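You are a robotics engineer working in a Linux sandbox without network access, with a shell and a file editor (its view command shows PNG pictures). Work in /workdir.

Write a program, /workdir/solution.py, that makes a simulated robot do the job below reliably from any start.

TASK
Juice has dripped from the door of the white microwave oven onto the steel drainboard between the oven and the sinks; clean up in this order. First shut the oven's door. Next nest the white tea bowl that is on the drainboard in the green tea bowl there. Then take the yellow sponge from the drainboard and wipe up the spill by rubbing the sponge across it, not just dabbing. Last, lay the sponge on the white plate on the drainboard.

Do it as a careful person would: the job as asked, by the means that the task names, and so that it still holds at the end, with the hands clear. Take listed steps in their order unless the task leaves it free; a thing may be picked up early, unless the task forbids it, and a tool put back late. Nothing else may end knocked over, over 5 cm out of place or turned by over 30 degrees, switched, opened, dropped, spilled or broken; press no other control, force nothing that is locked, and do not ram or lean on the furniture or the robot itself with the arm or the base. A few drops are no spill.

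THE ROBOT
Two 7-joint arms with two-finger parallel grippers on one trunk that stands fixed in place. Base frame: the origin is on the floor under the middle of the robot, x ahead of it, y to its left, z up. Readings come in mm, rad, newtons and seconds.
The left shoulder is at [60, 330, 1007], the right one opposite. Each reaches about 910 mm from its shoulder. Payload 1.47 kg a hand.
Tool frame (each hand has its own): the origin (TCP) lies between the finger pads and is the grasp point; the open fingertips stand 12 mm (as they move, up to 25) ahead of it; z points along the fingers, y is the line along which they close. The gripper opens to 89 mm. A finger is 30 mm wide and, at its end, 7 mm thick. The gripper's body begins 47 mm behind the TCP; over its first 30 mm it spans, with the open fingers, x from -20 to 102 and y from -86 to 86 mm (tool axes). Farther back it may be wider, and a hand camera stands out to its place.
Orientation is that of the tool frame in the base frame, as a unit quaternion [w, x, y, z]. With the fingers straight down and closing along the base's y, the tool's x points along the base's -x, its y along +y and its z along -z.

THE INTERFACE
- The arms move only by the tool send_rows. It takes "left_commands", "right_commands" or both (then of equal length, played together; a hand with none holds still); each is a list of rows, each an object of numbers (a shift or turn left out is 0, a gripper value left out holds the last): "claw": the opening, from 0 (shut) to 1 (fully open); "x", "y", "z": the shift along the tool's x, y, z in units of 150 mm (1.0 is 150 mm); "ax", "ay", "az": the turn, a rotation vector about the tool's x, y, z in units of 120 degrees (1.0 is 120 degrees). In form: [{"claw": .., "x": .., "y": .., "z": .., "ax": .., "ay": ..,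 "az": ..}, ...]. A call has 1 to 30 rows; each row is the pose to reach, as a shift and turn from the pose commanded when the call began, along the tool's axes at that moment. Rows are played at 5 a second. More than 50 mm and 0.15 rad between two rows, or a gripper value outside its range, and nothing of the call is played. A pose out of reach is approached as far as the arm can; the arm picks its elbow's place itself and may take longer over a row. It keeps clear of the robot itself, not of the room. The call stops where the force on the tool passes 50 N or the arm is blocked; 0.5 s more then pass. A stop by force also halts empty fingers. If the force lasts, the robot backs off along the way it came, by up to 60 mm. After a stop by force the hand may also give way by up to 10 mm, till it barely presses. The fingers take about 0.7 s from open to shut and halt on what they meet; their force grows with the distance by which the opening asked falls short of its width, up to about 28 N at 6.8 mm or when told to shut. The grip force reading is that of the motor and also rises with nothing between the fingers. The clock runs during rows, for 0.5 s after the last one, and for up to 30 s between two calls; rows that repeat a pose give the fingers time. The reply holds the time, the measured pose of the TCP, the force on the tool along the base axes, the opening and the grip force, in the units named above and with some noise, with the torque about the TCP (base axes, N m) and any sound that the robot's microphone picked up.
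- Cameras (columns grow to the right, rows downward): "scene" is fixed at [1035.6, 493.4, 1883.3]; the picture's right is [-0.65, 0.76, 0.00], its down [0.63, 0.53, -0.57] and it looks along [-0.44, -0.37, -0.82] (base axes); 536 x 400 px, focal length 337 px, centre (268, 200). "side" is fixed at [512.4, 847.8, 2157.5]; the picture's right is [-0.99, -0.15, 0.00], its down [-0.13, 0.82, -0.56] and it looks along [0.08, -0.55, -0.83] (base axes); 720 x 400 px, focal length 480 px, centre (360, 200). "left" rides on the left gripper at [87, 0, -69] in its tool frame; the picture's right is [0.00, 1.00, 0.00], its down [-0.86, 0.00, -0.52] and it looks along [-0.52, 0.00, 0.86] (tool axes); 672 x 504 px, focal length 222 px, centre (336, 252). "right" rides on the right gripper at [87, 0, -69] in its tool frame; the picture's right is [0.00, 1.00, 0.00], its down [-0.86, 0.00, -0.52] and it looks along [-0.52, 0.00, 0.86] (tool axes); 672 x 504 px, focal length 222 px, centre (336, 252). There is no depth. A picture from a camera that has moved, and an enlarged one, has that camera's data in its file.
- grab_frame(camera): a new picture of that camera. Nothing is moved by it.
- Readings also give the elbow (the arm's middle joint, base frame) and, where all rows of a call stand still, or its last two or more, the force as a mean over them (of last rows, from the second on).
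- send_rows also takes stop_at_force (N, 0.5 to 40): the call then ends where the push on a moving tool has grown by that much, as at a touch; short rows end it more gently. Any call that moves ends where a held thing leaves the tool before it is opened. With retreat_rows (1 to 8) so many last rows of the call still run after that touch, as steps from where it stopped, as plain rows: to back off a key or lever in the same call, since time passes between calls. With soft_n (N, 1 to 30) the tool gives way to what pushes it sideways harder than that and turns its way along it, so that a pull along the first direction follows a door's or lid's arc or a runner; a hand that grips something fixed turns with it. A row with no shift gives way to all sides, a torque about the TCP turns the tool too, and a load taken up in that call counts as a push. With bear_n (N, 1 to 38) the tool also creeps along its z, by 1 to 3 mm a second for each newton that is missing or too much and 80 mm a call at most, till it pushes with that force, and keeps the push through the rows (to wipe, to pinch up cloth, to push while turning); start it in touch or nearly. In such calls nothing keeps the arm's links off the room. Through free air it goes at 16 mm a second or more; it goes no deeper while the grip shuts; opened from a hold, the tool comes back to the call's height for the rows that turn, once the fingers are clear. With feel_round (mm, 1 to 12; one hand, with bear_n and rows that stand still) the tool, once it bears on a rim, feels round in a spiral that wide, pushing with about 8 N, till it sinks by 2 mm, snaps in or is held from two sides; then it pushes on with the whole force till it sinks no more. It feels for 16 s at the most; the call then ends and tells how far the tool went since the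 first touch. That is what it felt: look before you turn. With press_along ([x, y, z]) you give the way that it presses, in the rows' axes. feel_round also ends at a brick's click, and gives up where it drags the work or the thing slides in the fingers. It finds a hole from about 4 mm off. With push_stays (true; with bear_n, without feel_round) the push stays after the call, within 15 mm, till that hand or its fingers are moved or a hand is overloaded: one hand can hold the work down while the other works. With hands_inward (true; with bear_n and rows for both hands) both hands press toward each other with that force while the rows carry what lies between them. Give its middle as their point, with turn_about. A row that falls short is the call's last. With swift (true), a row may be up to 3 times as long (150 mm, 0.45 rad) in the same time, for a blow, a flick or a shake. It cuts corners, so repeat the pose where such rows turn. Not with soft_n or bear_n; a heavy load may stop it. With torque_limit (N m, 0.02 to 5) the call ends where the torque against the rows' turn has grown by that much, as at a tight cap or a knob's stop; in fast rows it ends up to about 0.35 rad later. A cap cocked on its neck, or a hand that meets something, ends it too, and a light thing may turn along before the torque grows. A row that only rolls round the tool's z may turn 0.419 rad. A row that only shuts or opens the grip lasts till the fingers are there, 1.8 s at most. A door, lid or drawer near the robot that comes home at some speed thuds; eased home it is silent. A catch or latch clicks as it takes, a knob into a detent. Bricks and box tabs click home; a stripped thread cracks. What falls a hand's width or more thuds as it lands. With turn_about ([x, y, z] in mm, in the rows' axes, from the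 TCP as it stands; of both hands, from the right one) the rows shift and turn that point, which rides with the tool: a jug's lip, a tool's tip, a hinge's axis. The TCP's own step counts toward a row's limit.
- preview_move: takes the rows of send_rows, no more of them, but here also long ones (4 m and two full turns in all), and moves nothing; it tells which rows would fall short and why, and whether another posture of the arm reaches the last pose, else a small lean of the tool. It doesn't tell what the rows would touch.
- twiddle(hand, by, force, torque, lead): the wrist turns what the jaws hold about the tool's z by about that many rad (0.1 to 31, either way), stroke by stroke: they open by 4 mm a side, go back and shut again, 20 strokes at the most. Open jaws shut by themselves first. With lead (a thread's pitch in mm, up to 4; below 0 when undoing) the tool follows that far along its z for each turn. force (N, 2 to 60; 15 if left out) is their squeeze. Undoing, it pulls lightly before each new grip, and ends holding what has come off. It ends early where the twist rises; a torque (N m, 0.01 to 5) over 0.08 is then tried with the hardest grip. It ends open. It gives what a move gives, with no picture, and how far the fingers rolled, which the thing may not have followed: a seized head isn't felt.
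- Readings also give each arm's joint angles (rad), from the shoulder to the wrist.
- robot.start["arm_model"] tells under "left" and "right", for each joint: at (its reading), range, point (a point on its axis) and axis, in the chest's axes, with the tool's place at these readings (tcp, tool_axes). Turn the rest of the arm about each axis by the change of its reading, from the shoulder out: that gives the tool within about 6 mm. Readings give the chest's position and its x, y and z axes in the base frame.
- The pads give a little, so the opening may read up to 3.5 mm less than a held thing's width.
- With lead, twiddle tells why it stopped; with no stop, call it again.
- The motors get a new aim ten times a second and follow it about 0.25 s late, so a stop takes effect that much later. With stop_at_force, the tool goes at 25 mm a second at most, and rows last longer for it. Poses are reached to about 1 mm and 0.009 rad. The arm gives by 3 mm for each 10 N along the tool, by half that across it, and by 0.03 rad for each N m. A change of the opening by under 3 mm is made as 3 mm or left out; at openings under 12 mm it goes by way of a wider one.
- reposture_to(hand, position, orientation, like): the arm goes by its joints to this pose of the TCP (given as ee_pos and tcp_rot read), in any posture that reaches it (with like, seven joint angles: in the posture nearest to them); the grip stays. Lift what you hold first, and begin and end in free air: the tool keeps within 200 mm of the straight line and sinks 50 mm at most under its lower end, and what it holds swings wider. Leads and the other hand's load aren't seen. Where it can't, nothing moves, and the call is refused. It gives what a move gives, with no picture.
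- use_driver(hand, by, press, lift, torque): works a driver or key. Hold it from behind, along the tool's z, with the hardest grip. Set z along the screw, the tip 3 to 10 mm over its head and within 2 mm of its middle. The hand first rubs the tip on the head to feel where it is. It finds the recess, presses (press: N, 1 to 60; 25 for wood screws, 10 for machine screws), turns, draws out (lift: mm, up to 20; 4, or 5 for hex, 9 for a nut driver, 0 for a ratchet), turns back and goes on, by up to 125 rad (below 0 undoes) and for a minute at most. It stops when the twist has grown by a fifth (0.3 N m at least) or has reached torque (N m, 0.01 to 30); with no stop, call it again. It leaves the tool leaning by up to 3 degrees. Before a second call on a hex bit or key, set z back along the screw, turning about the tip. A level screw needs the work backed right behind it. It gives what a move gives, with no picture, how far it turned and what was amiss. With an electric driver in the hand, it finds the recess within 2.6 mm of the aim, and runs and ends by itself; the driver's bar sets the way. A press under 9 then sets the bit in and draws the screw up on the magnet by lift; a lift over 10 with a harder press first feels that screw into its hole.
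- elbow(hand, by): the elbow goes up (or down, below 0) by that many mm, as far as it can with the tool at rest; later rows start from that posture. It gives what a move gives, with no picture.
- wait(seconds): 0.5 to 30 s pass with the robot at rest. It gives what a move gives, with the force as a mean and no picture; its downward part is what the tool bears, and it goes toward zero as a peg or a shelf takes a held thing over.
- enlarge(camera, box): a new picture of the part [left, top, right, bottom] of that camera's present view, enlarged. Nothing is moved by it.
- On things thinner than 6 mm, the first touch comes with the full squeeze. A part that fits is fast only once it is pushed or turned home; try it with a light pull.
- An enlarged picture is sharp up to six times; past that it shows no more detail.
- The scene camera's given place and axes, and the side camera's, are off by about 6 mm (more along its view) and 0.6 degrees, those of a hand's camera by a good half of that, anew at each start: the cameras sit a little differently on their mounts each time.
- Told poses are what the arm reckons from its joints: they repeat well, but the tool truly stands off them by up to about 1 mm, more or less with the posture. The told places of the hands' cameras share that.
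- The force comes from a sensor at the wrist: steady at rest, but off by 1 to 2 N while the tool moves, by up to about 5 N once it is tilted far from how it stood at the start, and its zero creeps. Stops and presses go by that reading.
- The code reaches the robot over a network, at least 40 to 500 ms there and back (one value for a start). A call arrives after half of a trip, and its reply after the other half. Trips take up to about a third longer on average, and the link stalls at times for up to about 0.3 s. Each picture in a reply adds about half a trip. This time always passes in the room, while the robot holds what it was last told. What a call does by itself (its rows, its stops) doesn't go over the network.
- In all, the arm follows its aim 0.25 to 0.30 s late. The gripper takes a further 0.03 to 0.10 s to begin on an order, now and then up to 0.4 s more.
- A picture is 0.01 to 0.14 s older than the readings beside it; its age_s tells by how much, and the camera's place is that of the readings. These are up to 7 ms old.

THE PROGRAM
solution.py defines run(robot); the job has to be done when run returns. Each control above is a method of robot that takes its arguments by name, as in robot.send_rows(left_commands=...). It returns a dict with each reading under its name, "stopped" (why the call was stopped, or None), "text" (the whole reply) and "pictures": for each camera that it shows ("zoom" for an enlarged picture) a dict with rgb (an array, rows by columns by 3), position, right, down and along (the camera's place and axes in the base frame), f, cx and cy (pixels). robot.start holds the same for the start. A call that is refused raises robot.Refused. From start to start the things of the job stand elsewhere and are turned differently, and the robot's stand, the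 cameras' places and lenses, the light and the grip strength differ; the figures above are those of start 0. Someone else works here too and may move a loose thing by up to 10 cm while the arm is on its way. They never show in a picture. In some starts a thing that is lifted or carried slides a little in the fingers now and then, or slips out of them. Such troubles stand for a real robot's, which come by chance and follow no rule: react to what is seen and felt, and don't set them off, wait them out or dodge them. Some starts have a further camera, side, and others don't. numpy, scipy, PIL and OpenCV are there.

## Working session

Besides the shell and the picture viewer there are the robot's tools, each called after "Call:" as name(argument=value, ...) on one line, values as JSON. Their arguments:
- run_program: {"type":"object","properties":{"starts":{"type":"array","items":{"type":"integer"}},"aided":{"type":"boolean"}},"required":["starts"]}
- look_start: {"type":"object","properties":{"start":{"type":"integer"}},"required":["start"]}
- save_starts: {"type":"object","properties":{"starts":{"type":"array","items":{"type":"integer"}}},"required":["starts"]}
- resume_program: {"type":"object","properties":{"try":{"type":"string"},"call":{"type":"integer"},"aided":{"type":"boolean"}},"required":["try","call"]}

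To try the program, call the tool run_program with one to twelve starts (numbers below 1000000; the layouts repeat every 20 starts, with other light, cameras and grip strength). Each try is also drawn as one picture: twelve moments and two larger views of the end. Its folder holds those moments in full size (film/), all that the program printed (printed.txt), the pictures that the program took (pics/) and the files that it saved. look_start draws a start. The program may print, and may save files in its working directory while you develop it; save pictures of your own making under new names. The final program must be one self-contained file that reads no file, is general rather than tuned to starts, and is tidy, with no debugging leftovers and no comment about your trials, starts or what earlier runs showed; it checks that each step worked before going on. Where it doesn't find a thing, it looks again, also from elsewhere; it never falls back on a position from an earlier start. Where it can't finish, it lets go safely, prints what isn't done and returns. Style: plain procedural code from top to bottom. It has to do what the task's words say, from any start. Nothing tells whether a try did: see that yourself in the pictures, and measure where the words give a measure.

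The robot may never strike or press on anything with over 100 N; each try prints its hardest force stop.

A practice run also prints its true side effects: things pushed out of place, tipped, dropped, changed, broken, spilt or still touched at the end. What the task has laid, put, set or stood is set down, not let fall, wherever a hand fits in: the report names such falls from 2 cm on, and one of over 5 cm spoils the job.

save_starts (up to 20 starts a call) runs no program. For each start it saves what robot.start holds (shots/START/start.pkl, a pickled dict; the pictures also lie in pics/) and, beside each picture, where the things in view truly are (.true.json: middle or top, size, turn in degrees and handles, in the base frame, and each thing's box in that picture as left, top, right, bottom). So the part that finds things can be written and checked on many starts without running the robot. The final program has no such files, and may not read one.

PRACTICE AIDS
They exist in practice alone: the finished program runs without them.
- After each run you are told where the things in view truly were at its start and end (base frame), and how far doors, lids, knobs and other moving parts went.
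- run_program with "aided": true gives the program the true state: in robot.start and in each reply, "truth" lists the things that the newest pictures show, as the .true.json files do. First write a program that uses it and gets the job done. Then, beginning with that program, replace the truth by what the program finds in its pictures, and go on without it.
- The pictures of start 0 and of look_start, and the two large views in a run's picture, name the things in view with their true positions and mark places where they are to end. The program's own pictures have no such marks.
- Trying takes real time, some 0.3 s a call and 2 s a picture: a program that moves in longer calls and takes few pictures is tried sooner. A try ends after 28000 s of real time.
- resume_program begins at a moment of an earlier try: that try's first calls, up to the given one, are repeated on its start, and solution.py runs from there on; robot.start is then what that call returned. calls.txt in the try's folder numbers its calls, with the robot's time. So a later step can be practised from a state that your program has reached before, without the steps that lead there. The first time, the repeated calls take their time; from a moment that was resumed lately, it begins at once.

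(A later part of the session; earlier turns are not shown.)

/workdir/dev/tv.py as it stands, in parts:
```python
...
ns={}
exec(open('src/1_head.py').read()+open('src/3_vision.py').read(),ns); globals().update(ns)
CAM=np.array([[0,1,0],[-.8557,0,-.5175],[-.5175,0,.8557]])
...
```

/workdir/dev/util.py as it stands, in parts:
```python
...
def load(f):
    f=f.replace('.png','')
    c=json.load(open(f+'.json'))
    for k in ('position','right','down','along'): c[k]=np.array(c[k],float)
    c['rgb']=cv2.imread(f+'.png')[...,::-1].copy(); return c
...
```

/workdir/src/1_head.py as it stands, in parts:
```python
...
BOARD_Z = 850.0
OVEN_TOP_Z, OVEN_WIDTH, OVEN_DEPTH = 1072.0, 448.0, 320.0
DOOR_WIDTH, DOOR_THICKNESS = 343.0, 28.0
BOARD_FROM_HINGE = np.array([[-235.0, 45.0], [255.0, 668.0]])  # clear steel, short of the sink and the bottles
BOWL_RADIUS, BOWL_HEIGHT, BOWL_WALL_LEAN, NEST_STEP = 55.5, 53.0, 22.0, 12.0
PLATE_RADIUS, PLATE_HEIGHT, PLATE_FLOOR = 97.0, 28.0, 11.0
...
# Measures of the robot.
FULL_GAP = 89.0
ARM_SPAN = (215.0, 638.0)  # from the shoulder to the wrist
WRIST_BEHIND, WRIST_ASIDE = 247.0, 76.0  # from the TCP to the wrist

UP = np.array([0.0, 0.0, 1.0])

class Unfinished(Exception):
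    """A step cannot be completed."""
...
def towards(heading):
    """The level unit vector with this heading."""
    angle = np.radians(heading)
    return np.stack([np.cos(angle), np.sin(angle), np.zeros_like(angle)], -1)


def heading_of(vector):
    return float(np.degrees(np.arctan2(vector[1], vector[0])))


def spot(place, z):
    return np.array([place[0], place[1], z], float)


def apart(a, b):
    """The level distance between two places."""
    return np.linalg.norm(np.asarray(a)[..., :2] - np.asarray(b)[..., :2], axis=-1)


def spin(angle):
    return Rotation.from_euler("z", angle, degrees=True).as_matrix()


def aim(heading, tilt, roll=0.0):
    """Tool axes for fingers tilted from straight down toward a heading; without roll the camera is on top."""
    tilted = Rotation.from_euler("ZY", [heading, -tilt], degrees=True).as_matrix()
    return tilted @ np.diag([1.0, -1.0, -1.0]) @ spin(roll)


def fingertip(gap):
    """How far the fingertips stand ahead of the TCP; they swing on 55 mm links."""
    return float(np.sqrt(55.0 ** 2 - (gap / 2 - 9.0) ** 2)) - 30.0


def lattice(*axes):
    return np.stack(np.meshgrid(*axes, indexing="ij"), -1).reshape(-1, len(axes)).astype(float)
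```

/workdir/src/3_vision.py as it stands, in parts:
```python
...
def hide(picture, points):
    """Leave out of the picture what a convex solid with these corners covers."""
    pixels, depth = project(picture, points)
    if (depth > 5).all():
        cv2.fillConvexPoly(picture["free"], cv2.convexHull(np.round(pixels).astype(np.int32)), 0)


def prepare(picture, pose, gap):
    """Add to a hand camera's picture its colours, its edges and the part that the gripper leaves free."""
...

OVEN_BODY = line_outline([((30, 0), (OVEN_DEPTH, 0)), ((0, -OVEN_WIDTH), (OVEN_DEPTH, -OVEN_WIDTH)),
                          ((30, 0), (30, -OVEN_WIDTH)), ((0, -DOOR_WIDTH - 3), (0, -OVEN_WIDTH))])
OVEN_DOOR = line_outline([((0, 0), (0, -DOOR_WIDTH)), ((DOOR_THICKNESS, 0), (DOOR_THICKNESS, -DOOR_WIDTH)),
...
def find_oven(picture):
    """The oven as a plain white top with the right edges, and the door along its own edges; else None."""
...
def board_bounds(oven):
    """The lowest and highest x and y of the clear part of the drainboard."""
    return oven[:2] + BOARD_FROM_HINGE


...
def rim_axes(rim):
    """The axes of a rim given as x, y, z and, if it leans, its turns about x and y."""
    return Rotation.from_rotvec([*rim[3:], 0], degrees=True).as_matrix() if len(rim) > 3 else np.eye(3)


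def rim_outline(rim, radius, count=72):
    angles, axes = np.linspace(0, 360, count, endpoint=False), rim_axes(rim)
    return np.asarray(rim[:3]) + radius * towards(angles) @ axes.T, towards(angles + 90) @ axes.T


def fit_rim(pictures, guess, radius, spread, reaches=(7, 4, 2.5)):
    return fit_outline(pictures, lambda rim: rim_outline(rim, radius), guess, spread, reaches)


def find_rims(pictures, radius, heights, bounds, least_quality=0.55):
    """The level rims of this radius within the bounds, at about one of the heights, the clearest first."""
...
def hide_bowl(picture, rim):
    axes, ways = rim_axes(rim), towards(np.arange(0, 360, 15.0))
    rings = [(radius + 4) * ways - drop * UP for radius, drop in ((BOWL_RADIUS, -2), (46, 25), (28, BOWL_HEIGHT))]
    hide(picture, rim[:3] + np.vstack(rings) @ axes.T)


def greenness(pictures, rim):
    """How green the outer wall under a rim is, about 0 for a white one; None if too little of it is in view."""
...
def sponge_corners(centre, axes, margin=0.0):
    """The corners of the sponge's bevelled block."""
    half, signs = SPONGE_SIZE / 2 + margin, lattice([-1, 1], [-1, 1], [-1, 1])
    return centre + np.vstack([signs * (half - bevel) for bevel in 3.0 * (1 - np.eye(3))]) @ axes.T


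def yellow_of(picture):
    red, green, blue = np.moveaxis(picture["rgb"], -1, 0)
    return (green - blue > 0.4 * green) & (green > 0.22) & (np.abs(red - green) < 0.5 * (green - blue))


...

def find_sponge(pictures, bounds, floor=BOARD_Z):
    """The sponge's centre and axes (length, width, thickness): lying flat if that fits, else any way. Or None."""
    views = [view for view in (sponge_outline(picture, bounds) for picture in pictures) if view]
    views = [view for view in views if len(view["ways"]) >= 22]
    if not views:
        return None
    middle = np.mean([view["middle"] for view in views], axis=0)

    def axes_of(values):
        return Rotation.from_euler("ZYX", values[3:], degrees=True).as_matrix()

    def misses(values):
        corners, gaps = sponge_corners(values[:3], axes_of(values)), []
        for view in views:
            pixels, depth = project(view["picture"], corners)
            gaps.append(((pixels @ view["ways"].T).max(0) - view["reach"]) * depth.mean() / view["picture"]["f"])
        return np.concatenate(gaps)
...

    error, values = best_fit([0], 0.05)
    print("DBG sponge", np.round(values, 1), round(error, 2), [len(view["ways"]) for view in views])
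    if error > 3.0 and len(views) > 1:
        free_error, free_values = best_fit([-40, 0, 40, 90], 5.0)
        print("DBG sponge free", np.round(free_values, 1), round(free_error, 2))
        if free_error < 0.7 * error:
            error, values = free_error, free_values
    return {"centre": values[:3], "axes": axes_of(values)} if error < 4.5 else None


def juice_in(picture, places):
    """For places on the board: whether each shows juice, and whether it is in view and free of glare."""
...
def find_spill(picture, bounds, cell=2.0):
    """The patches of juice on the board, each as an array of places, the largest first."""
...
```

View /workdir/dev/m1.png

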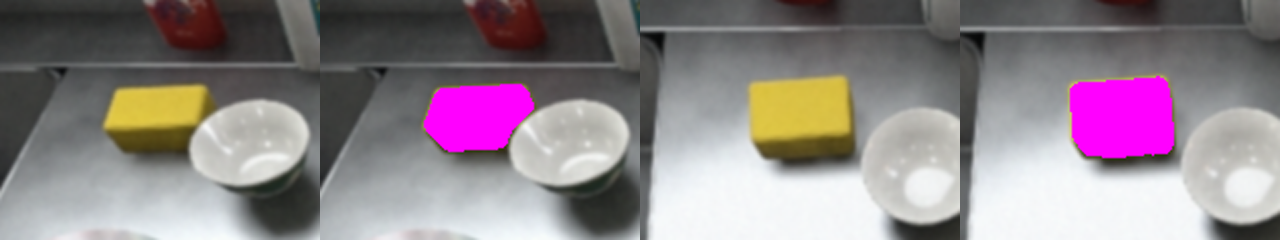

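```bash
cd /workdir; python3 - <<'E'
import re
h=open('src/1_head.py').read()
h=h.replace("1072.0, 448.0, 320.0","1072.0, 458.0, 320.0")
h=h.replace("BOWL_WALL_LEAN, NEST_STEP = 55.5,","BOWL_WALL_LEAN, NEST_STEP = 55.5,")
h=h.replace("FULL_GAP = 89.0\n","FULL_GAP = 89.0\nLEFT_SHOULDER = np.array([60.0, 330.0, 1007.0])\nPARKED = {\"left\": np.array([420.0, 200.0, 1220.0]), \"right\": np.array([400.0, -450.0, 1220.0])}\n")
open('src/1_head.py','w').write(h)
v=open('src/3_vision.py').read()
v=v.replace("[((30, 0), (OVEN_DEPTH, 0)),","[((32, 2), (OVEN_DEPTH, 2)),").replace("((30, 0), (30, -OVEN_WIDTH))","((32, 0), (32, -OVEN_WIDTH))")
open('src/3_vision.py','w').write(v)
E
grep -n "cast_of" src/*.py
cat > src/2_motion.py <<'E'

# ---------------------------------------------------------------- moving

readings = {}


def note(reply):
    """Keep a reply's readings. Gives the reason if the call was stopped."""
    readings.update(reply)
    dbg_truth(reply)  # DBG
    return reply["stopped"]


def pose(hand):
    w, x, y, z = readings[hand + "_tcp_rot"]
    return np.array(readings[hand + "_ee_pos"], float), Rotation.from_quat([x, y, z, w]).as_matrix()


def force(hand):
    return np.array(readings[hand + "_contact_force"], float)


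def row(shift, turn=(0, 0, 0), gap=None):
    """A row for a shift (mm) and a turn (rad) along the tool's axes."""
    values = [*np.divide(shift, 150), *np.divide(turn, np.radians(120))]
    command = dict(zip(("x", "y", "z", "ax", "ay", "az"), map(float, values)))
    return command if gap is None else dict(command, claw=float(gap / FULL_GAP))


def send(robot, hand, rows, **options):
    return note(robot.send_rows(**{hand + "_commands": rows}, **options))


def between(start, end, step, turn):
    """Poses along the straight way from one pose to another, at most a step (mm) and a turn apart."""
    shift, twist = end[0] - start[0], Rotation.from_matrix(start[1].T @ end[1]).as_rotvec()
    count = int(max(np.linalg.norm(shift) / step, np.degrees(np.linalg.norm(twist)) / turn)) + 1
    return [(start[0] + shift * part, start[1] @ Rotation.from_rotvec(twist * part).as_matrix())
            for part in np.arange(1, count + 1) / count]


def move(robot, hand, *targets, step=42.0, turn=7.5, gap=None, **options):
    """Take the tool along straight lines through these poses. Gives the reason if it was stopped."""
    targets = list(targets)
    while targets:
        position, axes = last = pose(hand)
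        poses = []
        while targets and len(poses) < 20:
            way = between(last, targets[0], step, turn)
            poses += way
            if len(poses) <= 20:
                last = targets.pop(0)
        rows = [row(axes.T @ (p - position), Rotation.from_matrix(axes.T @ a).as_rotvec(), gap) for p, a in poses[:20]]
        stopped = send(robot, hand, rows, **options)
        if stopped:
            print("DBG stopped", stopped, pose(hand)[0], force(hand))
            return stopped
        if np.linalg.norm(pose(hand)[0] - poses[:20][-1][0]) > 25:
            print("DBG short", pose(hand)[0], poses[:20][-1][0])
            return "out of reach"
    return None


def go(robot, hand, *targets, **options):
    """A move through free air, which has to arrive."""
    stopped = move(robot, hand, *targets, **options)
    if stopped:
        raise Unfinished(f"the {hand} hand was stopped on its way ({stopped})")


def set_gap(robot, gap):
    send(robot, "left", [row((0, 0, 0), gap=gap)] * 3)


def shifted(target, shift):
    return target[0] + shift, target[1]


def backed(target, distance):
    """The pose drawn back along the fingers."""
    return shifted(target, -distance * target[1][:, 2])


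def look(robot, hand="left"):
    picture = robot.grab_frame(camera=hand)["pictures"][hand]
    return prepare(picture, pose(hand), readings[hand + "_finger_gap"])


def park(robot, hand, roll=0.0):
    """Raise the empty hand clear of the counter, and roll it the way that the wrist has room for."""
    position, axes = pose(hand)
    sense = np.sign(robot.start["arm_model"][hand]["axis"][6][2])
    wrist = np.degrees(readings[hand + "_joint angles"][6])
    heading = heading_of(axes[:, 1]) + 90
    twist = min(-roll - heading + np.arange(-720, 721, 360), key=lambda angle: abs(wrist + sense * angle))
    way = [(spot(position, max(position[2], 1150 if position[0] < 560 else 1000)), axes)]
    if abs(twist) > 100:
        way += [(PARKED[hand], aim(heading + twist * part, 0)) for part in (0.33, 0.67)]
    go(robot, hand, *way, (PARKED[hand], aim(0, 20, roll)), gap=FULL_GAP if roll else 0)


def travel(robot, target, gap):
    """Take the empty left hand to a pose, over everything on the drainboard."""
    position, axes = pose("left")
    if apart(position, target[0]) < 25 and abs(position[2] - target[0][2]) < 25:
        go(robot, "left", target, gap=gap)
    else:
        go(robot, "left", (spot(position, max(position[2], TRAVEL_Z)), axes),
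           (spot(target[0], max(target[0][2], TRAVEL_Z)), target[1]), target, gap=gap)


# ---------------------------------------------------------------- room to move

def reach_to_spare(target):
    """How much farther the left arm could stretch or fold at this pose."""
    position, axes = target
    to_flange = position - WRIST_BEHIND * axes[..., 2] - LEFT_SHOULDER
    along = (to_flange * axes[..., 2]).sum(-1)
    across = np.sqrt(np.maximum((to_flange ** 2).sum(-1) - along ** 2, 0))
    span = np.hypot(along, across - WRIST_ASIDE)
    return np.minimum(ARM_SPAN[1] - span, span - ARM_SPAN[0])


def hand_shape(gap):
    """Points on the outside of the gripper, in the tool frame."""
    half, tip = gap / 2, fingertip(gap)
    ring = 46 * towards(np.arange(0, 360, 45.0))
    return np.vstack([lattice([-15, 15], [-half - 7, half + 7], [tip, tip - 20]),
                      lattice([-15, 15], [-half - 22, half + 22], [tip - 40]),
                      lattice([-20, 20], np.linspace(-1, 1, 7) * (half + 42), [-47, -77]),
                      lattice([60, 102], [-30, 30], [-47, -90]),
                      *(ring - back * UP for back in (80, 130, 180))])


def points_at(target, shape):
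    """Where points of the tool frame are at this pose, or at each of many."""
    return target[0][..., None, :] + shape @ np.swapaxes(target[1], -1, -2)


def clearance(kitchen, points, besides=()):
    """How far these points keep off the oven, the bottles' ledge and the things, besides the named ones."""
    x, y, z = np.moveaxis(points, -1, 0)
    hinge = kitchen["oven"]
    gaps = [np.max([hinge[0] - x, y - hinge[1], z - OVEN_TOP_Z], axis=0), board_bounds(hinge)[1][0] - x]
    posts = [(rim, BOWL_RADIUS, rim[2]) for rim in kitchen["others"]]
    for name, radius in (("white", BOWL_RADIUS), ("green", BOWL_RADIUS), ("plate", PLATE_RADIUS)):
        if kitchen.get(name) is not None and name not in besides:
            posts.append((kitchen[name], radius, kitchen[name][2]))
    if kitchen.get("sponge") is not None and "sponge" not in besides:
        centre, axes = kitchen["sponge"]
        posts += [(centre + along * axes[:, 0], 40.0, 2 * centre[2] - BOARD_Z) for along in (-22, 22)]
    gaps += [np.maximum(apart(points, place) - radius, z - top) for place, radius, top in posts]
    return np.min(gaps, axis=(0, -1))


def carry(robot, kitchen, shape, target, besides):
    """Take a load to a pose without raising it more than needed: straight, round the things or else over them."""
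    start = pose("left")
    bounds = board_bounds(kitchen["oven"]) + [[50], [-50]]
    corners = lattice(np.arange(bounds[0][0], bounds[1][0], 30), np.arange(bounds[0][1], bounds[1][1], 30), [0])
    corners = np.vstack([(start[0] + target[0]) / 2, corners])
    corners[:, 2] = max(start[0][2], target[0][2])
    legs = apart(corners, start[0]), apart(corners, target[0])
    order = np.argsort(legs[0] + legs[1] - (np.arange(len(corners)) == 0))
    halfway = between(start, target, 1e6, 1e6)
    middle = start[1] @ Rotation.from_rotvec(Rotation.from_matrix(start[1].T @ target[1]).as_rotvec() / 2).as_matrix()
    margin = min(18, *(clearance(kitchen, points_at(end, shape), besides) - 2 for end in (start, target)))
    for rise in range(0, 130, 15):
        for k in order[legs[0][order] + legs[1][order] < apart(start[0], target[0]) + 220]:
            way = [shifted(stop, rise * UP) for stop in (start, (corners[k], middle), target)]
            poses = between(way[0], way[1], 20, 10) + between(way[1], way[2], 20, 10)
            poses = tuple(np.array(part) for part in zip(*poses))
            if clearance(kitchen, points_at(poses, shape), besides).min() >= margin \
                    and reach_to_spare(poses).min() > -12:
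                print("DBG carry", rise, np.round(corners[k]), np.round(target[0]))
                return move(robot, "left", *way, target, step=25)
    raise Unfinished("there is no clear way across the drainboard")

E
sed -i '/halfway = between/d' src/2_motion.py
sed -i 's/^UP = np.array/TRAVEL_Z = 985.0  # at this height the empty hand passes over everything on the drainboard\n\nUP = np.array/' src/1_head.py
python3 - <<'E'
h=open('/workdir/src/1_head.py').read()
h=h.replace("WRIST_BEHIND, WRIST_ASIDE = 247.0, 76.0  # from the TCP to the wrist\n\nTRAVEL_Z","WRIST_BEHIND, WRIST_ASIDE = 247.0, 76.0  # from the TCP to the wrist\nTRAVEL_Z")
open('/workdir/src/1_head.py','w').write(h)
E
cat > dev/build.py <<'E'
import sys,glob,re
final='final' in sys.argv
parts=[open(f).read().strip('\n') for f in sorted(glob.glob('src/[1-9]_*.py'))]
text='\n\n\n'.join(parts)+'\n'
if final:
    text=''.join(l for l in text.splitlines(True) if 'DBG' not in l)
else:
    text+=open('dev/dbg.py').read()
    for a in sys.argv[1:]: text+='\n'+open(a).read()
open('solution.py','w').write(text)
compile(text,'solution.py','exec'); print(len(text.splitlines()),'lines')
E
cat > dev/dbg.py <<'E'

np.set_printoptions(precision=1,suppress=True,linewidth=200,legacy='1.21')
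_last={}
def dbg_truth(reply):
    for t in reply.get('truth',[]):
        if t['name'] not in('tea bowl','sponge','plate'): continue
        c=np.array(t['centre'],float); L=_last.setdefault(t['name'],[])
        key=t.get('id')
        if not L or min(np.linalg.norm(c-x) for x in L)>2.5:
            ax=np.array(t['corners']) if 'corners' in t else None
            print('   TRUTH t',reply.get('clock'),t['name'],t['centre'],'yaw',t.get('yaw'),'tilt',t.get('tilt'),'tcp',np.round(reply.get('left_ee_pos',[0,0,0])))
    for name in ('tea bowl','sponge','plate'):
        now=[np.array(t['centre'],float) for t in reply.get('truth',[]) if t['name']==name]
        if now: _last[name]=now+[x for x in _last.get(name,[]) if min(np.linalg.norm(x-c) for c in now)>111 and name=='tea bowl']
E
python3 - <<'E'
import json
t=json.load(open('/workdir/shots/0/pics/000_side.true.json'))
for x in t['things']: print({k:v for k,v in x.items() if k not in('corners',)})
E
```

```text
{'name': 'microwave door', 'centre': [650.0, -253.0, 946.0], 'handles': [[532.0, -353.0, 946.0]], 'moves': 'turns', 'axis': [0.0, 0.0, -1.0], 'pivot': [724.0, -97.0, 940.0], 'now': 30.0, 'shut_open': [0.0, 100.0], 'box': [332, 64, 411, 178]}
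{'name': 'tea bowl', 'centre': [573.0, 16.0, 877.0], 'size': [114.0, 108.0, 53.0], 'yaw': -82.0, 'tilt': 0, 'foot_top_z': [850.0, 903.0], 'box': [364, 183, 400, 214]}
{'name': 'tea bowl', 'centre': [888.0, 230.0, 877.0], 'size': [114.0, 108.0, 53.0], 'yaw': 106.0, 'tilt': 0, 'foot_top_z': [850.0, 903.0], 'box': [248, 227, 287, 262]}
{'name': 'sponge', 'centre': [880.0, 420.0, 868.0], 'top_z': 885.0, 'box': [239, 290, 270, 329]}
{'name': 'plate', 'centre': [613.0, 415.0, 864.0], 'size': [200.0, 190.0, 29.0], 'yaw': -99.0, 'tilt': 0, 'foot_top_z': [850.0, 879.0], 'box': [313, 287, 385, 357]}
{'name': 'microwave power dial', 'centre': [710.0, -499.0, 999.0], 'handles': [[710.0, -499.0, 999.0]], 'moves': 'turns', 'axis': [1.0, 0.0, 0.0], 'pivot': [724.0, -499.0, 999.0], 'now': 180.0, 'shut_open': [0.0, 180.0], 'box': [359, 53, 369, 65]}
```

```bash
cd /workdir; python3 - <<'E'
v=open('src/3_vision.py').read()
v=v.replace('''return {"centre": values[:3], "axes": axes_of(values)} if error < 4.5 else None''','''return (values[:3], axes_of(values)) if error < 4.5 else None''')
open('src/3_vision.py','w').write(v)
E
cat > src/4_door.py <<'E'
# ---------------------------------------------------------------- step 1: the door

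def locate_oven(robot):
    for place, tilt in (((500, -330, 1250), 38), ((480, -200, 1290), 38), ((480, -470, 1290), 38), ((420, -330, 1330), 45)):
        go(robot, "right", (np.array(place, float), aim(0, tilt)))
        oven = find_oven(look(robot, "right"))
        if oven is not None:
            return oven
    raise Unfinished("the oven was not found")


def door_push(oven, opening, short=0.0):
    """The pose with the fingertips on the door's upper band, between the handle and the hinge."""
    facing, axes = oven[2] - opening, aim(oven[2] - opening / 2, 50)
    touch = spot(oven, OVEN_TOP_Z - 20) + 282 * towards(facing - 90) - short * towards(facing)
    return touch - axes @ [15, 0, fingertip(0)], axes


def press_home(robot, inward, rest):
    """Push the door in small steps till its catch has clicked and it stands firm. Tells whether it clicked."""
    clicked, push = False, 0.0
    for _ in range(32):
        step = pose("right")[1].T @ inward * (1.0 if clicked or push > 22 else 2.0)
        stopped = send(robot, "right", [row(step)] * 3)
        push = (rest - force("right")) @ inward
        clicked = clicked or "click" in readings["text"]
        print("DBG door", pose("right")[0], round(push, 1), clicked, [t["now"] for t in readings.get("truth", []) if "door" in t["name"]])
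        if stopped or push > (14 if clicked else 41):
            break
    return clicked


def shut_door(robot, kitchen):
    park(robot, "right")
    oven = kitchen["oven"] = locate_oven(robot)
    for _ in range(3):
        ready = door_push(oven, max(oven[3], 4), short=28)
        go(robot, "right", backed(ready, 70), ready, step=25)
        rest = force("right")
        arc = [door_push(oven, opening) for opening in (*np.arange(oven[3], 5, -5), 4)]
        move(robot, "right", *arc, step=10, stop_at_force=12)
        clicked = press_home(robot, towards(oven[2]), rest)
        go(robot, "right", backed(pose("right"), 80), step=25)
        oven = locate_oven(robot)
        if oven[3] < (2.0 if clicked else 0.9):
            park(robot, "right")
            return
    raise Unfinished("the door does not stay shut")
E
cat > src/5_survey.py <<'E'
# ---------------------------------------------------------------- looking over the drainboard

def look_low(robot, kitchen):
    """A picture with the camera under the fingers, low enough to show the bowls' outer colours."""
    y = board_bounds(kitchen["oven"])[:, 1].mean() - 110
    park(robot, "left", roll=180)
    above = np.array([400, y, 1120]), aim(0, 20, 180)
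    go(robot, "left", above, (np.array([430, y, 1050]), aim(0, 42, 180)))
    picture = look(robot)
    go(robot, "left", above)
    park(robot, "left")
    return picture


def sort_bowls(kitchen, rims, pictures):
    """Tell the green bowl and the single white one from the other bowls."""
    single = BOARD_Z + BOWL_HEIGHT + NEST_STEP + 3
    shades = [greenness(pictures, rim) or 0.0 for rim in rims]
    print("DBG shades", np.round(shades, 2).tolist())
    if kitchen.get("green") is None:
        greens = [k for k, rim in enumerate(rims) if shades[k] > 0.05 and rim[2] < single]
    else:
        greens = [k for k, rim in enumerate(rims) if apart(rim, kitchen["green"]) < (30 if rim[2] > single else 110)]
    green = max(greens, key=lambda k: shades[k], default=None)
    white = next((k for k, rim in enumerate(rims) if k != green and rim[2] < single and shades[k] < 0.05), None)
    if kitchen["nested"]:
        white = None
    kitchen["green"], kitchen["white"] = (None if k is None else rims[k] for k in (green, white))
    kitchen["others"] = [rim for k, rim in enumerate(rims) if k not in (green, white)]


def hide_things(picture, kitchen, plate=True):
    for rim in (kitchen.get("white"), kitchen.get("green"), *kitchen["others"]):
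        if rim is not None:
            hide_bowl(picture, rim)
    if plate and kitchen.get("plate") is not None:
        hide(picture, rim_outline(kitchen["plate"], PLATE_RADIUS + 6)[0])


def floor_at(kitchen, place):
    on_plate = kitchen.get("plate") is not None and apart(place, kitchen["plate"]) < 45
    return BOARD_Z + (PLATE_FLOOR if on_plate else 0)


def survey(robot, kitchen, *wanted):
    """Find the things with the empty left hand, from further viewpoints while a wanted one is missing."""
    bounds = board_bounds(kitchen["oven"])
    middle = bounds[:, 1].mean()
    views = (((450, -80, 1100, 0, 55), (530, 90, 1180, 0, 38)), ((520, -150, 1190, 10, 38), (630, 20, 1150, 0, 30)),
             ((470, 170, 1120, -15, 52), (590, -60, 1230, 0, 35)))
    low = [look_low(robot, kitchen)] if "green" in wanted and kitchen.get("green") is None else []
    for pair in views:
        pictures = []
        for x, aside, z, heading, tilt in pair:
            travel(robot, (np.array([x, middle + aside, z]), aim(heading, tilt)), gap=0)
            pictures.append(look(robot))
        plates = find_rims(pictures, PLATE_RADIUS, [BOARD_Z + PLATE_HEIGHT], bounds)
        kitchen["plate"] = next((rim for rim in plates if abs(rim[2] - BOARD_Z - PLATE_HEIGHT) < 14), None)
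        heights = BOARD_Z + BOWL_HEIGHT + NEST_STEP * np.arange(3)
        rims = find_rims(pictures, BOWL_RADIUS, heights, bounds + [[-20], [20]])
        sort_bowls(kitchen, [rim for rim in rims if rim[2] > heights[0] - 8], low + pictures)
        for picture in pictures:
            hide_things(picture, kitchen, plate=False)
        kitchen["sponge"] = find_sponge(pictures, bounds, lambda place: floor_at(kitchen, place))
        for picture in pictures:
            hide_things(picture, kitchen)
        spills = [patch for picture in pictures for patch in find_spill(picture, bounds)[:1] if len(patch) > 100]
        kitchen["spill"] = max(spills, key=len, default=None)
        print("DBG survey", {k: (v if k != "spill" or v is None else (len(v), v.min(0), v.max(0))) for k, v in kitchen.items() if k != "sponge"})
        missing = [name for name in wanted if kitchen[name] is None]
        if not missing:
            return pictures
    raise Unfinished("not found: " + ", ".join(missing))


def rim_near(picture, kitchen, name, radius, height):
    """Find a thing's rim anew within a hand's breadth of its last place, and keep that. Gives how far it moved."""
    last = kitchen[name]
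    taken = kitchen["others"] + [kitchen[other] for other in ("white", "green") if other != name]
    for reach in (12, 125):
        rims = find_rims([picture], radius, [height], last[:2] + [[-reach], [reach]])
        rims = [rim for rim in rims if all(other is None or apart(rim, other) > 30 for other in taken)]
        if rims:
            kitchen[name] = rims[0]
            return apart(rims[0], last)
    return None
E
cat > src/6_nest.py <<'E'
# ---------------------------------------------------------------- step 2: the bowls

RIM_Z = BOARD_Z + BOWL_HEIGHT
RIM_GRIP_DEPTH, RIM_GRIP_GAP = 17.0, 32.0


def rim_grip(rim, heading, roll):
    """The pose that pinches a bowl's near wall, with the camera at the side."""
    axes = aim(heading, BOWL_WALL_LEAN, roll)
    return rim[:3] - (BOWL_RADIUS - 1.5) * towards(heading) + (RIM_GRIP_DEPTH - fingertip(0)) * axes[:, 2], axes


def best_rim_grip(kitchen, rim, rolls, besides):
    """The heading and roll with the most room and reach for a grip on a rim at this place."""
    def merit(choice):
        target = rim_grip(rim, *choice)
        room = clearance(kitchen, points_at(target, hand_shape(RIM_GRIP_GAP)), besides)
        return min(room, 25) + min(reach_to_spare(target), 15) - 0.1 * abs(choice[0] - radial) + 0.02 * choice[1]

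    radial = heading_of(rim - LEFT_SHOULDER)
    return max(lattice(radial + np.arange(-60, 61, 10), rolls), key=merit)


def holds_bowl():
    return 2.0 < readings["left_finger_gap"] < 12.0


def take_bowl(robot, kitchen):
    """Pinch the white bowl's wall and lift it a little. Gives the grip's heading and roll, or None."""
    for _ in range(4):
        heading, roll = best_rim_grip(kitchen, kitchen["white"], (90, -90), ("white",))
        travel(robot, backed(rim_grip(spot(kitchen["white"], RIM_Z), heading, roll), 70), RIM_GRIP_GAP)
        moved = rim_near(look(robot), kitchen, "white", BOWL_RADIUS, RIM_Z)
        if moved is not None and moved < 15:
            go(robot, "left", backed(rim_grip(kitchen["white"], heading, roll), RIM_GRIP_DEPTH + 10), step=15)
            moved = rim_near(look(robot), kitchen, "white", BOWL_RADIUS, RIM_Z)
        if moved is None:
            return None
        if moved < 6:
            break
    else:
        return None
    grip = rim_grip(kitchen["white"], heading, roll)
    if not move(robot, "left", grip, step=6, stop_at_force=4):
        set_gap(robot, 0)
        if holds_bowl() and not move(robot, "left", shifted(grip, 16 * UP), step=8) and holds_bowl():
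            kitchen["white"] = None
            return heading, roll
    return None


def held_rim(picture):
    """The held bowl's rim: its middle and its axis in the tool frame, or None if it is not seen."""
    position, axes = pose("left")
    side = np.sign(axes[2, 1])
    upright = np.array([0, side * np.sin(np.radians(BOWL_WALL_LEAN)), -np.cos(np.radians(BOWL_WALL_LEAN))])
    middle = (BOWL_RADIUS - 1.5) * side * np.cross(upright, [-1, 0, 0]) + [0, 0, fingertip(0) - RIM_GRIP_DEPTH]
    pads, fits = np.array([0, 0, fingertip(0) - 8]), []
    for swing, slide in lattice([0, -12, 12], [0, 7]):
        turn = Rotation.from_euler("y", swing, degrees=True)
        normal = axes @ turn.apply(upright)
        guess = [*(position + axes @ (pads + turn.apply(middle - pads) + [0, 0, slide])), *np.degrees(np.cross(UP, normal)[:2])]
        fits.append(fit_rim([picture], guess, BOWL_RADIUS, [5, 5, 5, 5, 5]))
    rim, quality = max(fits, key=lambda fit: fit[1])
    print("DBG held", np.round(rim, 1), round(quality, 2), "in tool", axes.T @ (rim[:3] - position), "nominal", middle, readings["left_finger_gap"], [(t["centre"], t["tilt"]) for t in readings.get("truth", []) if t["name"] == "tea bowl"])
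    if quality < 0.5:
        return None
    hide_bowl(picture, rim)
    return axes.T @ (rim[:3] - position), axes.T @ rim_axes(rim)[:, 2]


def rim_pose(held, place, heading, roll):
    """The pose that has the held rim level at this place."""
    axes = aim(heading, BOWL_WALL_LEAN, roll)
    axes = Rotation.from_rotvec(np.cross(axes @ held[1], UP)).as_matrix() @ axes
    return place - axes @ held[0], axes


def bowl_shape(held):
    """Points on the outside of the gripper and the held bowl, in the tool frame."""
    across = np.cross(held[1], [1, 0, 0])
    ring = towards(np.arange(0, 360, 30.0)) @ np.array([np.cross(across, held[1]), across, held[1]])
    rings = [held[0] + radius * ring - drop * held[1] for radius, drop in ((BOWL_RADIUS, 0), (46, 25), (24, BOWL_HEIGHT))]
    return np.vstack([hand_shape(0), *rings])


def set_bowl_in(robot, kitchen, heading, roll):
    """Bring the held bowl over the green one and lower it in. Tells whether it got there."""
    for _ in range(4):
        picture = look(robot)
        held = held_rim(picture)
        if held is None or not holds_bowl():
            return False
        green = kitchen["green"]
        here = points_at(pose("left"), held[0][None])[0]
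        if apart(here, green) > 150:
            beside = green + (spot(here - green, 0)) * 140 / apart(here, green)
            heading = best_rim_grip(kitchen, spot(beside, RIM_Z + 16), [roll], ())[0]
            if carry(robot, kitchen, bowl_shape(held), rim_pose(held, spot(beside, RIM_Z + 16), heading, roll), ()):
                return False
            picture = look(robot)
            held = held_rim(picture) or held
        moved = rim_near(picture, kitchen, "green", BOWL_RADIUS, RIM_Z)
        if moved is None:
            return False
        if moved < 20:
            break
    heading = best_rim_grip(kitchen, kitchen["green"] + 20 * UP, [roll], ("green",))[0]
    over = rim_pose(held, kitchen["green"] + (BOWL_HEIGHT + 10) * UP, heading, roll)
    if move(robot, "left", (spot(pose("left")[0], over[0][2]), pose("left")[1]), over, step=22):
        return False
    picture = look(robot)
    held = held_rim(picture) or held
    moved = rim_near(picture, kitchen, "green", BOWL_RADIUS, RIM_Z)
    print("DBG over", moved)
    over = rim_pose(held, kitchen["green"] + (BOWL_HEIGHT + 10) * UP, heading, roll)
    inside = rim_pose(held, kitchen["green"] + NEST_STEP * UP, heading, roll)
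    lowest = points_at(inside, lattice([-15, 15], [-9, 9], [fingertip(0)]))[:, 2].min()
    inside = shifted(inside, max(RIM_Z + 1.5 - lowest, 0) * UP)
    move(robot, "left", over, inside, step=5, stop_at_force=2.5)
    print("DBG inside", pose("left")[0], inside[0], force("left"))
    return holds_bowl()


def release_bowl(robot):
    """Open the fingers a little and draw them out along the wall."""
    set_gap(robot, 17)
    go(robot, "left", backed(pose("left"), 25), step=6)
    go(robot, "left", backed(pose("left"), 45), step=20)


def nest_bowls(robot, kitchen):
    survey(robot, kitchen, "white", "green")
    grip = take_bowl(robot, kitchen)
    if grip is None or not set_bowl_in(robot, kitchen, *grip):
        raise Unfinished("nest")
    release_bowl(robot)
    picture = look(robot)
    for dz in (0, 12):  # DBG
        print("DBG nested", fit_rim([picture], [*kitchen["green"] + dz * UP, 0, 0], BOWL_RADIUS, [6, 6, 6, 6, 6]))
    print("DBG true", [(t["centre"], t["tilt"]) for t in readings.get("truth", []) if t["name"] == "tea bowl"])
    kitchen["nested"] = True
E
cat > src/7_sponge.py <<'E'
# ---------------------------------------------------------------- steps 3 and 4: the sponge

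SQUEEZE_GAP, PRESS_GAP = 40.0, 40.0
NIB_ABOVE_FLOOR = 11.0  # of the fingertips' lower corners in a grip on the sponge


def nib_pose(place, heading, tilt, gap):
    """The pose that has the fingertips' lower corners on either side of this place."""
    axes = aim(heading, tilt)
    return place - axes @ [-15, 0, fingertip(gap)], axes


def sponge_heading(sponge):
    """The heading of the sponge's length, the way that points away from the shoulder."""
    radial = heading_of(sponge[0] - LEFT_SHOULDER)
    return radial + (heading_of(sponge[1][:, 0]) - radial + 90) % 180 - 90


def room_and_reach(kitchen, target, gap, besides):
    """The lesser of the room round the hand and the reach to spare; below zero the pose is not to be had."""
    return np.minimum(clearance(kitchen, points_at(target, hand_shape(gap)), besides) - 6, reach_to_spare(target) + 6)


def sponge_grip(kitchen, centre, heading):
    """The merit and the tilt of the best grip across a sponge that lies here with its length along the heading."""
    floor = floor_at(kitchen, centre)
    besides = ("sponge", "plate") if floor > BOARD_Z else ("sponge",)
    choices = []
    for tilt in (40, 45, 35, 50, 30):
        target = nib_pose(spot(centre, floor + NIB_ABOVE_FLOOR), heading, tilt, SQUEEZE_GAP)
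        choices.append((min(room_and_reach(kitchen, target, FULL_GAP, besides), 12) - 0.2 * abs(tilt - 40), tilt))
    return max(choices)


def plan_turn(kitchen):
    """How to slide and turn the sponge under the fingertips so that it can be gripped: its two presses."""
    centre, axes = kitchen["sponge"]
    radial, heading = heading_of(centre - LEFT_SHOULDER), sponge_heading(kitchen["sponge"])
    top = spot(centre, 2 * centre[2] - floor_at(kitchen, centre))
    plans = []
    for back, aside, goal in lattice([0, 25, 50], [-25, 0, 25], [-30, -15, 0, 15, 30]):
        shift = aside * towards(radial + 90) - back * towards(radial)
        twist = (radial + goal - heading + 90) % 180 - 90
        if abs(twist) > 75:
            continue
        presses = [(top + shift * part, radial + twist * (part - 0.5)) for part in (0, 0.5, 1)]
        swept = [sponge_corners(centre + shift * part, spin(twist * part) @ axes) for part in (0.5, 1)]
        merit = min(sponge_grip(kitchen, centre + shift, radial + goal)[0],
                    clearance(kitchen, np.vstack(swept), ("sponge",)) - 4,
                    *(room_and_reach(kitchen, nib_pose(*press, 48, PRESS_GAP), PRESS_GAP, ("sponge",)) for press in presses))
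        plans.append((merit - 0.03 * np.linalg.norm(shift) - 0.05 * abs(goal), presses[0], presses[2]))
    print("DBG turn", max(plans, key=lambda plan: plan[0]))
    return max(plans, key=lambda plan: plan[0])[1:]


def turn_sponge(robot, kitchen, first, last):
    """Press lightly on the sponge with spread fingertips, and take it along."""
    go(robot, "left", nib_pose(first[0] + 8 * UP, first[1], 48, PRESS_GAP), gap=PRESS_GAP, step=15)
    move(robot, "left", nib_pose(first[0] - 8 * UP, first[1], 48, PRESS_GAP), step=3, stop_at_force=6)
    end = nib_pose(last[0], last[1], 48, PRESS_GAP)
    move(robot, "left", (spot(end[0], pose("left")[0][2]), end[1]), step=6, turn=3.5)
    go(robot, "left", shifted(pose("left"), 30 * UP), step=10)
    centre, axes = kitchen["sponge"]
    kitchen["sponge"] = spot(last[0], centre[2]), spin(last[1] - first[1]) @ axes


def holds_sponge():
    return readings["left_grasp_force"] > 1.5 and readings["left_finger_gap"] > 15


def see_sponge(robot, kitchen):
    """Find the sponge anew from where the hand is, and keep that. Gives how far it moved, or None."""
    picture = look(robot)
    hide_things(picture, kitchen, plate=False)
    last, seen = kitchen["sponge"], find_sponge([picture], board_bounds(kitchen["oven"]), lambda place: floor_at(kitchen, place))
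    if seen is None:
        return None
    kitchen["sponge"] = seen
    return apart(seen[0], last[0]) + 40 * np.linalg.norm(np.cross(seen[1][:, 0], last[1][:, 0]))


def take_sponge(robot, kitchen):
    """Grip the sponge across its width and lift it; turn it first if the fingers cannot span it as it lies."""
    for _ in range(10):
        centre, heading = kitchen["sponge"][0], sponge_heading(kitchen["sponge"])
        merit, tilt = sponge_grip(kitchen, centre, heading)
        print("DBG take", centre, heading, merit, tilt)
        if merit < 0:
            heading, tilt = plan_turn(kitchen)[0][1], 48
        travel(robot, nib_pose(centre - 15 * towards(heading) + 42 * UP, heading, tilt, FULL_GAP), FULL_GAP)
        moved = see_sponge(robot, kitchen)
        if moved is None:
            survey(robot, kitchen, "sponge")
        elif moved < 20 and merit < 0:
            turn_sponge(robot, kitchen, *plan_turn(kitchen))
        elif moved < 20:
            centre, heading = kitchen["sponge"][0], sponge_heading(kitchen["sponge"])
            grip = nib_pose(spot(centre, floor_at(kitchen, centre) + NIB_ABOVE_FLOOR), heading, tilt, SQUEEZE_GAP)
            if not move(robot, "left", shifted(grip, 35 * UP), grip, step=8, stop_at_force=5):
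                set_gap(robot, SQUEEZE_GAP)
                if holds_sponge() and not move(robot, "left", shifted(grip, 18 * UP), step=8) and holds_sponge():
                    kitchen["sponge"] = None
                    return tilt
            set_gap(robot, FULL_GAP)
    raise Unfinished("the sponge could not be picked up")


def sponge_shape(tilt):
    """Points on the outside of the gripper and the held sponge, in the tool frame."""
    position, axes = nib_pose(NIB_ABOVE_FLOOR * UP, 0, tilt, SQUEEZE_GAP)
    block = lattice(np.linspace(-0.5, 0.5, 4), [-0.5, 0, 0.5], [0, 1]) * SPONGE_SIZE
    return np.vstack([hand_shape(SQUEEZE_GAP), (block - position) @ axes])


def plan_stroke(kitchen, juice, tilt):
    """The sideways stroke that sweeps the most of the juice: its ends, its heading and what it leaves. Or None."""
    middle, shape = spot(juice.mean(0), BOARD_Z + NIB_ABOVE_FLOOR - 4), sponge_shape(tilt)
    radial, best_merit, best = heading_of(middle - LEFT_SHOULDER), 0, None
    for heading in radial + np.arange(-45, 46, 15):
        ahead, aside = towards(heading), towards(heading + 90)
        depth, width = (juice - middle) @ ahead, (juice - middle) @ aside
        offsets = np.arange(width.min() - 50, width.max() + 55, 5)
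        for lane in np.arange(depth.min() - 30, depth.max() + 35, 5):
            places = middle + lane * ahead + offsets[:, None] * aside
            target = nib_pose(places, heading, tilt, SQUEEZE_GAP)
            runs, count = ndimage.label((clearance(kitchen, points_at(target, shape)) > 7) & (reach_to_spare(target) > 0))
            for run in range(1, count + 1):
                low, high = offsets[runs == run][[0, -1]]
                swept = (np.abs(depth - lane) < 36) & (width > low - 18) & (width < high + 18)
                if high - low < 40 or not swept.any():
                    continue
                merit = swept.sum() * (1 - 0.002 * abs(heading - radial) - 0.002 * abs(depth[swept].mean() - lane))
                if merit > best_merit:
                    ends = np.clip([width[swept].min() - 32, width[swept].max() + 32], low, high)
                    best_merit, best = merit, (middle + lane * ahead + ends[:, None] * aside, heading, juice[~swept])
    return best


def rub(robot, kitchen, ends, heading, tilt):
    """Press the sponge on the board and rub it there and back. Tells whether it is still held."""
    near, far = sorted((nib_pose(end, heading, tilt, SQUEEZE_GAP) for end in ends), key=lambda end: apart(end[0], pose("left")[0]))
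    if carry(robot, kitchen, sponge_shape(tilt), shifted(near, 20 * UP), ()) or not holds_sponge():
        return False
    move(robot, "left", shifted(near, -2 * UP), step=3, stop_at_force=8)
    print("DBG rub", ends, heading, pose("left")[0] - near[0], force("left"))
    down = (pose("left")[0][2] - near[0][2]) * UP
    move(robot, "left", shifted(far, down), shifted(near, down), step=10)
    print("DBG rubbed", force("left"), readings["left_grasp_force"])
    move(robot, "left", shifted(pose("left"), 20 * UP), step=10)
    return holds_sponge()


def juice_left(robot, kitchen, spill, tilt):
    """Look past the held sponge at where the spill was. Gives the places that still show juice."""
    middle = spill.mean(0)
    places = lattice(*(np.arange(spill[:, k].min() - 20, spill[:, k].max() + 20, 2) for k in (0, 1)), [BOARD_Z])
    shape, radial = sponge_shape(tilt), heading_of(middle - LEFT_SHOULDER)
    juice, unseen = np.zeros(len(places), bool), np.ones(len(places), bool)
    for turn, back, rise in ((0, 150, 40), (-25, 150, 40), (25, 150, 40), (0, 170, 90), (-25, 170, 90)):
        target = nib_pose(middle - back * towards(radial + turn) + rise * UP, radial + turn, tilt, SQUEEZE_GAP)
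        if clearance(kitchen, points_at(target, shape)) < 10 or reach_to_spare(target) < 0:
            continue
        if carry(robot, kitchen, shape, target, ()) or not holds_sponge():
            return None
        picture = look(robot)
        hide_things(picture, kitchen)
        picture["free"][ndimage.binary_dilation(yellow_of(picture), iterations=6)] = 0
        wet, seen = juice_in(picture, places)
        juice, unseen = juice | wet, unseen & ~seen
        print("DBG residue", wet.sum(), unseen.mean())
        if unseen.mean() < 0.05:
            break
    return places[juice]


def wipe(robot, kitchen):
    survey(robot, kitchen, "sponge", "spill")
    spill = juice = kitchen["spill"]
    tilt = take_sponge(robot, kitchen)
    for _ in range(3):
        while len(juice):
            ends, heading, juice = plan_stroke(kitchen, juice, tilt)
            if not rub(robot, kitchen, ends, heading, tilt):
                raise Unfinished("lost")
        juice = juice_left(robot, kitchen, spill, tilt)
        if juice is None:
            raise Unfinished("lost")
        if len(juice) < 4:
            break
    return tilt


def lay_sponge(robot, kitchen, tilt):
    shape = sponge_shape(tilt)
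    for _ in range(4):
        plate = kitchen["plate"]
        heading = max(heading_of(plate - LEFT_SHOULDER) + np.arange(-45, 46, 15), key=lambda h: min(20, room_and_reach(kitchen, nib_pose(spot(plate, BOARD_Z + 22), h, tilt, FULL_GAP), FULL_GAP, ("plate",))) - 0.1 * abs(h - heading_of(plate - LEFT_SHOULDER)))
        over = nib_pose(spot(plate, BOARD_Z + PLATE_HEIGHT + NIB_ABOVE_FLOOR + 16), heading, tilt, SQUEEZE_GAP)
        if carry(robot, kitchen, shape, shifted(over, -45 * towards(heading)), ()) or not holds_sponge():
            raise Unfinished("lost")
        picture = look(robot)
        picture["free"][ndimage.binary_dilation(yellow_of(picture), iterations=4)] = 0
        moved = rim_near(picture, kitchen, "plate", PLATE_RADIUS, BOARD_Z + PLATE_HEIGHT)
        if moved is None or moved < 20:
            break
    down = nib_pose(spot(kitchen["plate"], BOARD_Z + PLATE_FLOOR + 5), heading, tilt, SQUEEZE_GAP)
    move(robot, "left", (spot(down[0], over[0][2]), down[1]), step=20)
    move(robot, "left", down, step=4, stop_at_force=2.5)
    print("DBG laid", pose("left")[0] - down[0], force("left"))
    set_gap(robot, 80)
    go(robot, "left", shifted(pose("left"), 60 * UP), step=15)
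E
cat > src/8_run.py <<'E'
# ---------------------------------------------------------------- the job

def run(robot):
    note(robot.start)
    kitchen = {"others": [], "nested": False}
    try:
        shut_door(robot, kitchen)
        nest_bowls(robot, kitchen)
        tilt = wipe(robot, kitchen)
        lay_sponge(robot, kitchen, tilt)
        survey(robot, kitchen)
        park(robot, "left")
    except Unfinished as reason:
        print("Not done:", reason)
E
python3 - <<'E'
v=open('/workdir/src/3_vision.py').read()
v=v.replace("def find_sponge(pictures, bounds, floor=BOARD_Z):","def find_sponge(pictures, bounds, floor_at):")
v=v.replace('''    middle = np.mean([view["middle"] for view in views], axis=0)
''','''    middle = np.mean([view["middle"] for view in views], axis=0)
    floor = floor_at(middle)
''')
open('/workdir/src/3_vision.py','w').write(v)
E
python3 dev/build.py
```

```text
1110 lines
```

Call:
run_program(starts=[0], aided=true)

```text
start 0: the program ran to its end; ended at 193 s after 90 calls; force stops 0; side effects: none; picture: runs/010_start0/film.png
truly, at the start (base frame, mm): microwave door middle [650.0, -253.0, 946.0], turned to 30.0 degrees (shut 0.0, open 100.0); tea bowl middle [573.0, 16.0, 877.0], turned -82.0 degrees; tea bowl middle [888.0, 230.0, 877.0], turned 106.0 degrees; sponge middle [880.0, 420.0, 868.0]; plate middle [613.0, 415.0, 864.0], turned -99.0 degrees; microwave power dial middle [710.0, -499.0, 999.0], turned to 180.0 degrees (shut 0.0, open 180.0)
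truly, at the end (base frame, mm): microwave door middle [738.0, -269.0, 946.0], turned to -0.0 degrees (shut 0.0, open 100.0); tea bowl middle [887.0, 229.0, 891.0], turned -57.0 degrees; tea bowl middle [888.0, 230.0, 877.0], turned 106.0 degrees; sponge middle [614.0, 413.0, 877.0]; plate middle [613.0, 415.0, 864.0], turned -99.0 degrees; microwave power dial middle [710.0, -499.0, 999.0], turned to 180.0 degrees (shut 0.0, open 180.0); microwave timer dial middle [710.0, -499.0, 902.0], turned to 0.0 degrees (shut 0.0, open 300.0)
truly, parts that move: microwave door turns from 0 (shut) to 100 (open) degrees: 30 at the start, -0 to 30 on the way, -0 at the end; microwave power dial turns from 0 (shut) to 180 (open) degrees: 180 at the start, 180 to 180 on the way, 180 at the end; microwave timer dial turns from 0 (shut) to 300 (open) degrees: 0 at the start, 0 to 0 on the way, 0 at the end; microwave turntable turns from 0 (shut) to 90 (open) degrees: 0 at the start, 0 to 0 on the way, 0 at the end; samovar switch turns from 0 (shut) to 90 (open) degrees: 0 at the start, 0 to 0 on the way, 0 at the end; samovar tap key turns from 0 (shut) to 90 (open) degrees: 0 at the start, 0 to 0 on the way, 0 at the end; glasswasher start button slides from 0 (shut) to 2 (open) mm: -0 at the start, -0 to -0 on the way, -0 at the end; glasswasher program dial turns from 0 (shut) to 240 (open) degrees: 0 at the start, 0 to 0 on the way, 0 at the end
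04.]
DBG carry 0 [717. 269. 905.] [772. 108. 905.]
   TRUTH t 140.5 sponge [777.0, 101.0, 880.0] yaw None tilt None tcp [772. 109. 907.]
   TRUTH t 143.0 sponge [778.0, 100.0, 867.0] yaw None tilt None tcp [773. 108. 889.]
DBG rub [[648.9   9.6 857. ]
 [774.1 105.2 857. ]] -52.62140440129565 [ 1.5 -0.3  4.2] [-0.8  1.1  6.9]
   TRUTH t 147.9 sponge [680.0, 25.0, 867.0] yaw None tilt None tcp [676.  33. 888.]
   TRUTH t 151.4 sponge [776.0, 101.0, 867.0] yaw None tilt None tcp [772. 110. 889.]
DBG rubbed [-2.6 -1.5  5.8] 8.1
   TRUTH t 152.9 sponge [778.0, 104.0, 877.0] yaw None tilt None tcp [772. 112. 904.]
DBG carry 0 [775. 100. 905.] [778.  88. 905.]
   TRUTH t 155.1 sponge [782.0, 79.0, 878.0] yaw None tilt None tcp [778.  88. 905.]
   TRUTH t 157.6 sponge [782.0, 79.0, 867.0] yaw None tilt None tcp [779.  88. 890.]
DBG rub [[650.8  31.7 857. ]
 [779.6  84.1 857. ]] -67.86741530856749 [0.7 0.1 4.8] [-0.4  0.4  6.6]
   TRUTH t 162.5 sponge [705.0, 46.0, 867.0] yaw None tilt None tcp [703.  56. 888.]
   TRUTH t 165.2 sponge [780.0, 79.0, 867.0] yaw None tilt None tcp [778.  88. 890.]
DBG rubbed [-2.2 -0.6  5.9] 7.8
   TRUTH t 166.6 sponge [782.0, 81.0, 878.0] yaw None tilt None tcp [779.  90. 905.]
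DBG carry 0 [675. 104. 918.] [571. 117. 918.]
   TRUTH t 170.2 sponge [580.0, 114.0, 891.0] yaw None tilt None tcp [571. 117. 917.]
DBG residue 0 0.009053095179838513
DBG carry 0 [566. 260. 933.] [562. 404. 933.]
   TRUTH t 174.5 sponge [570.0, 406.0, 906.0] yaw None tilt None tcp [561. 404. 933.]
DBG rim 97.0 [611.2 411.6 878. ] 0.92
   TRUTH t 176.8 sponge [617.0, 413.0, 907.0] yaw None tilt None tcp [608. 411. 933.]
   TRUTH t 179.7 sponge [617.0, 413.0, 878.0] yaw None tilt None tcp [608. 411. 903.]
DBG stopped stopped in row 10 (left hand): the force on the tool changed by as much as was asked; the commanded pose now lies on the row's line, as far along as the tool got [608.1 410.9 903. ] [-0.1  0.3  1.6]
DBG laid [ 0.7 -0.2  9.1] [-0.1  0.3  1.6]
   TRUTH t 181.6 sponge [614.0, 413.0, 877.0] yaw None tilt None tcp [608. 411. 903.]
DBG rim 97.0 [610.6 410.4 877.3] 0.82
DBG rim 55.5 [883.3 225.7 914.4] 0.85
DBG rim 55.5 [951.3  48.7 926.5] 0.76
DBG shades [0.0, -0.01]
DBG sponge [609.2 405.9 878.4   8.3   0.   -0. ] 2.21 [36, 28]
DBG survey {'others': [array([951.3,  48.7, 926.5])], 'nested': True, 'oven': array([722.5, -96.3,   0. ,  29.9,  -3.1]), 'plate': array([610.6, 410.4, 877.3]), 'green': array([883.3, 225.7, 914.4]), 'white': None, 'spill': None}
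```

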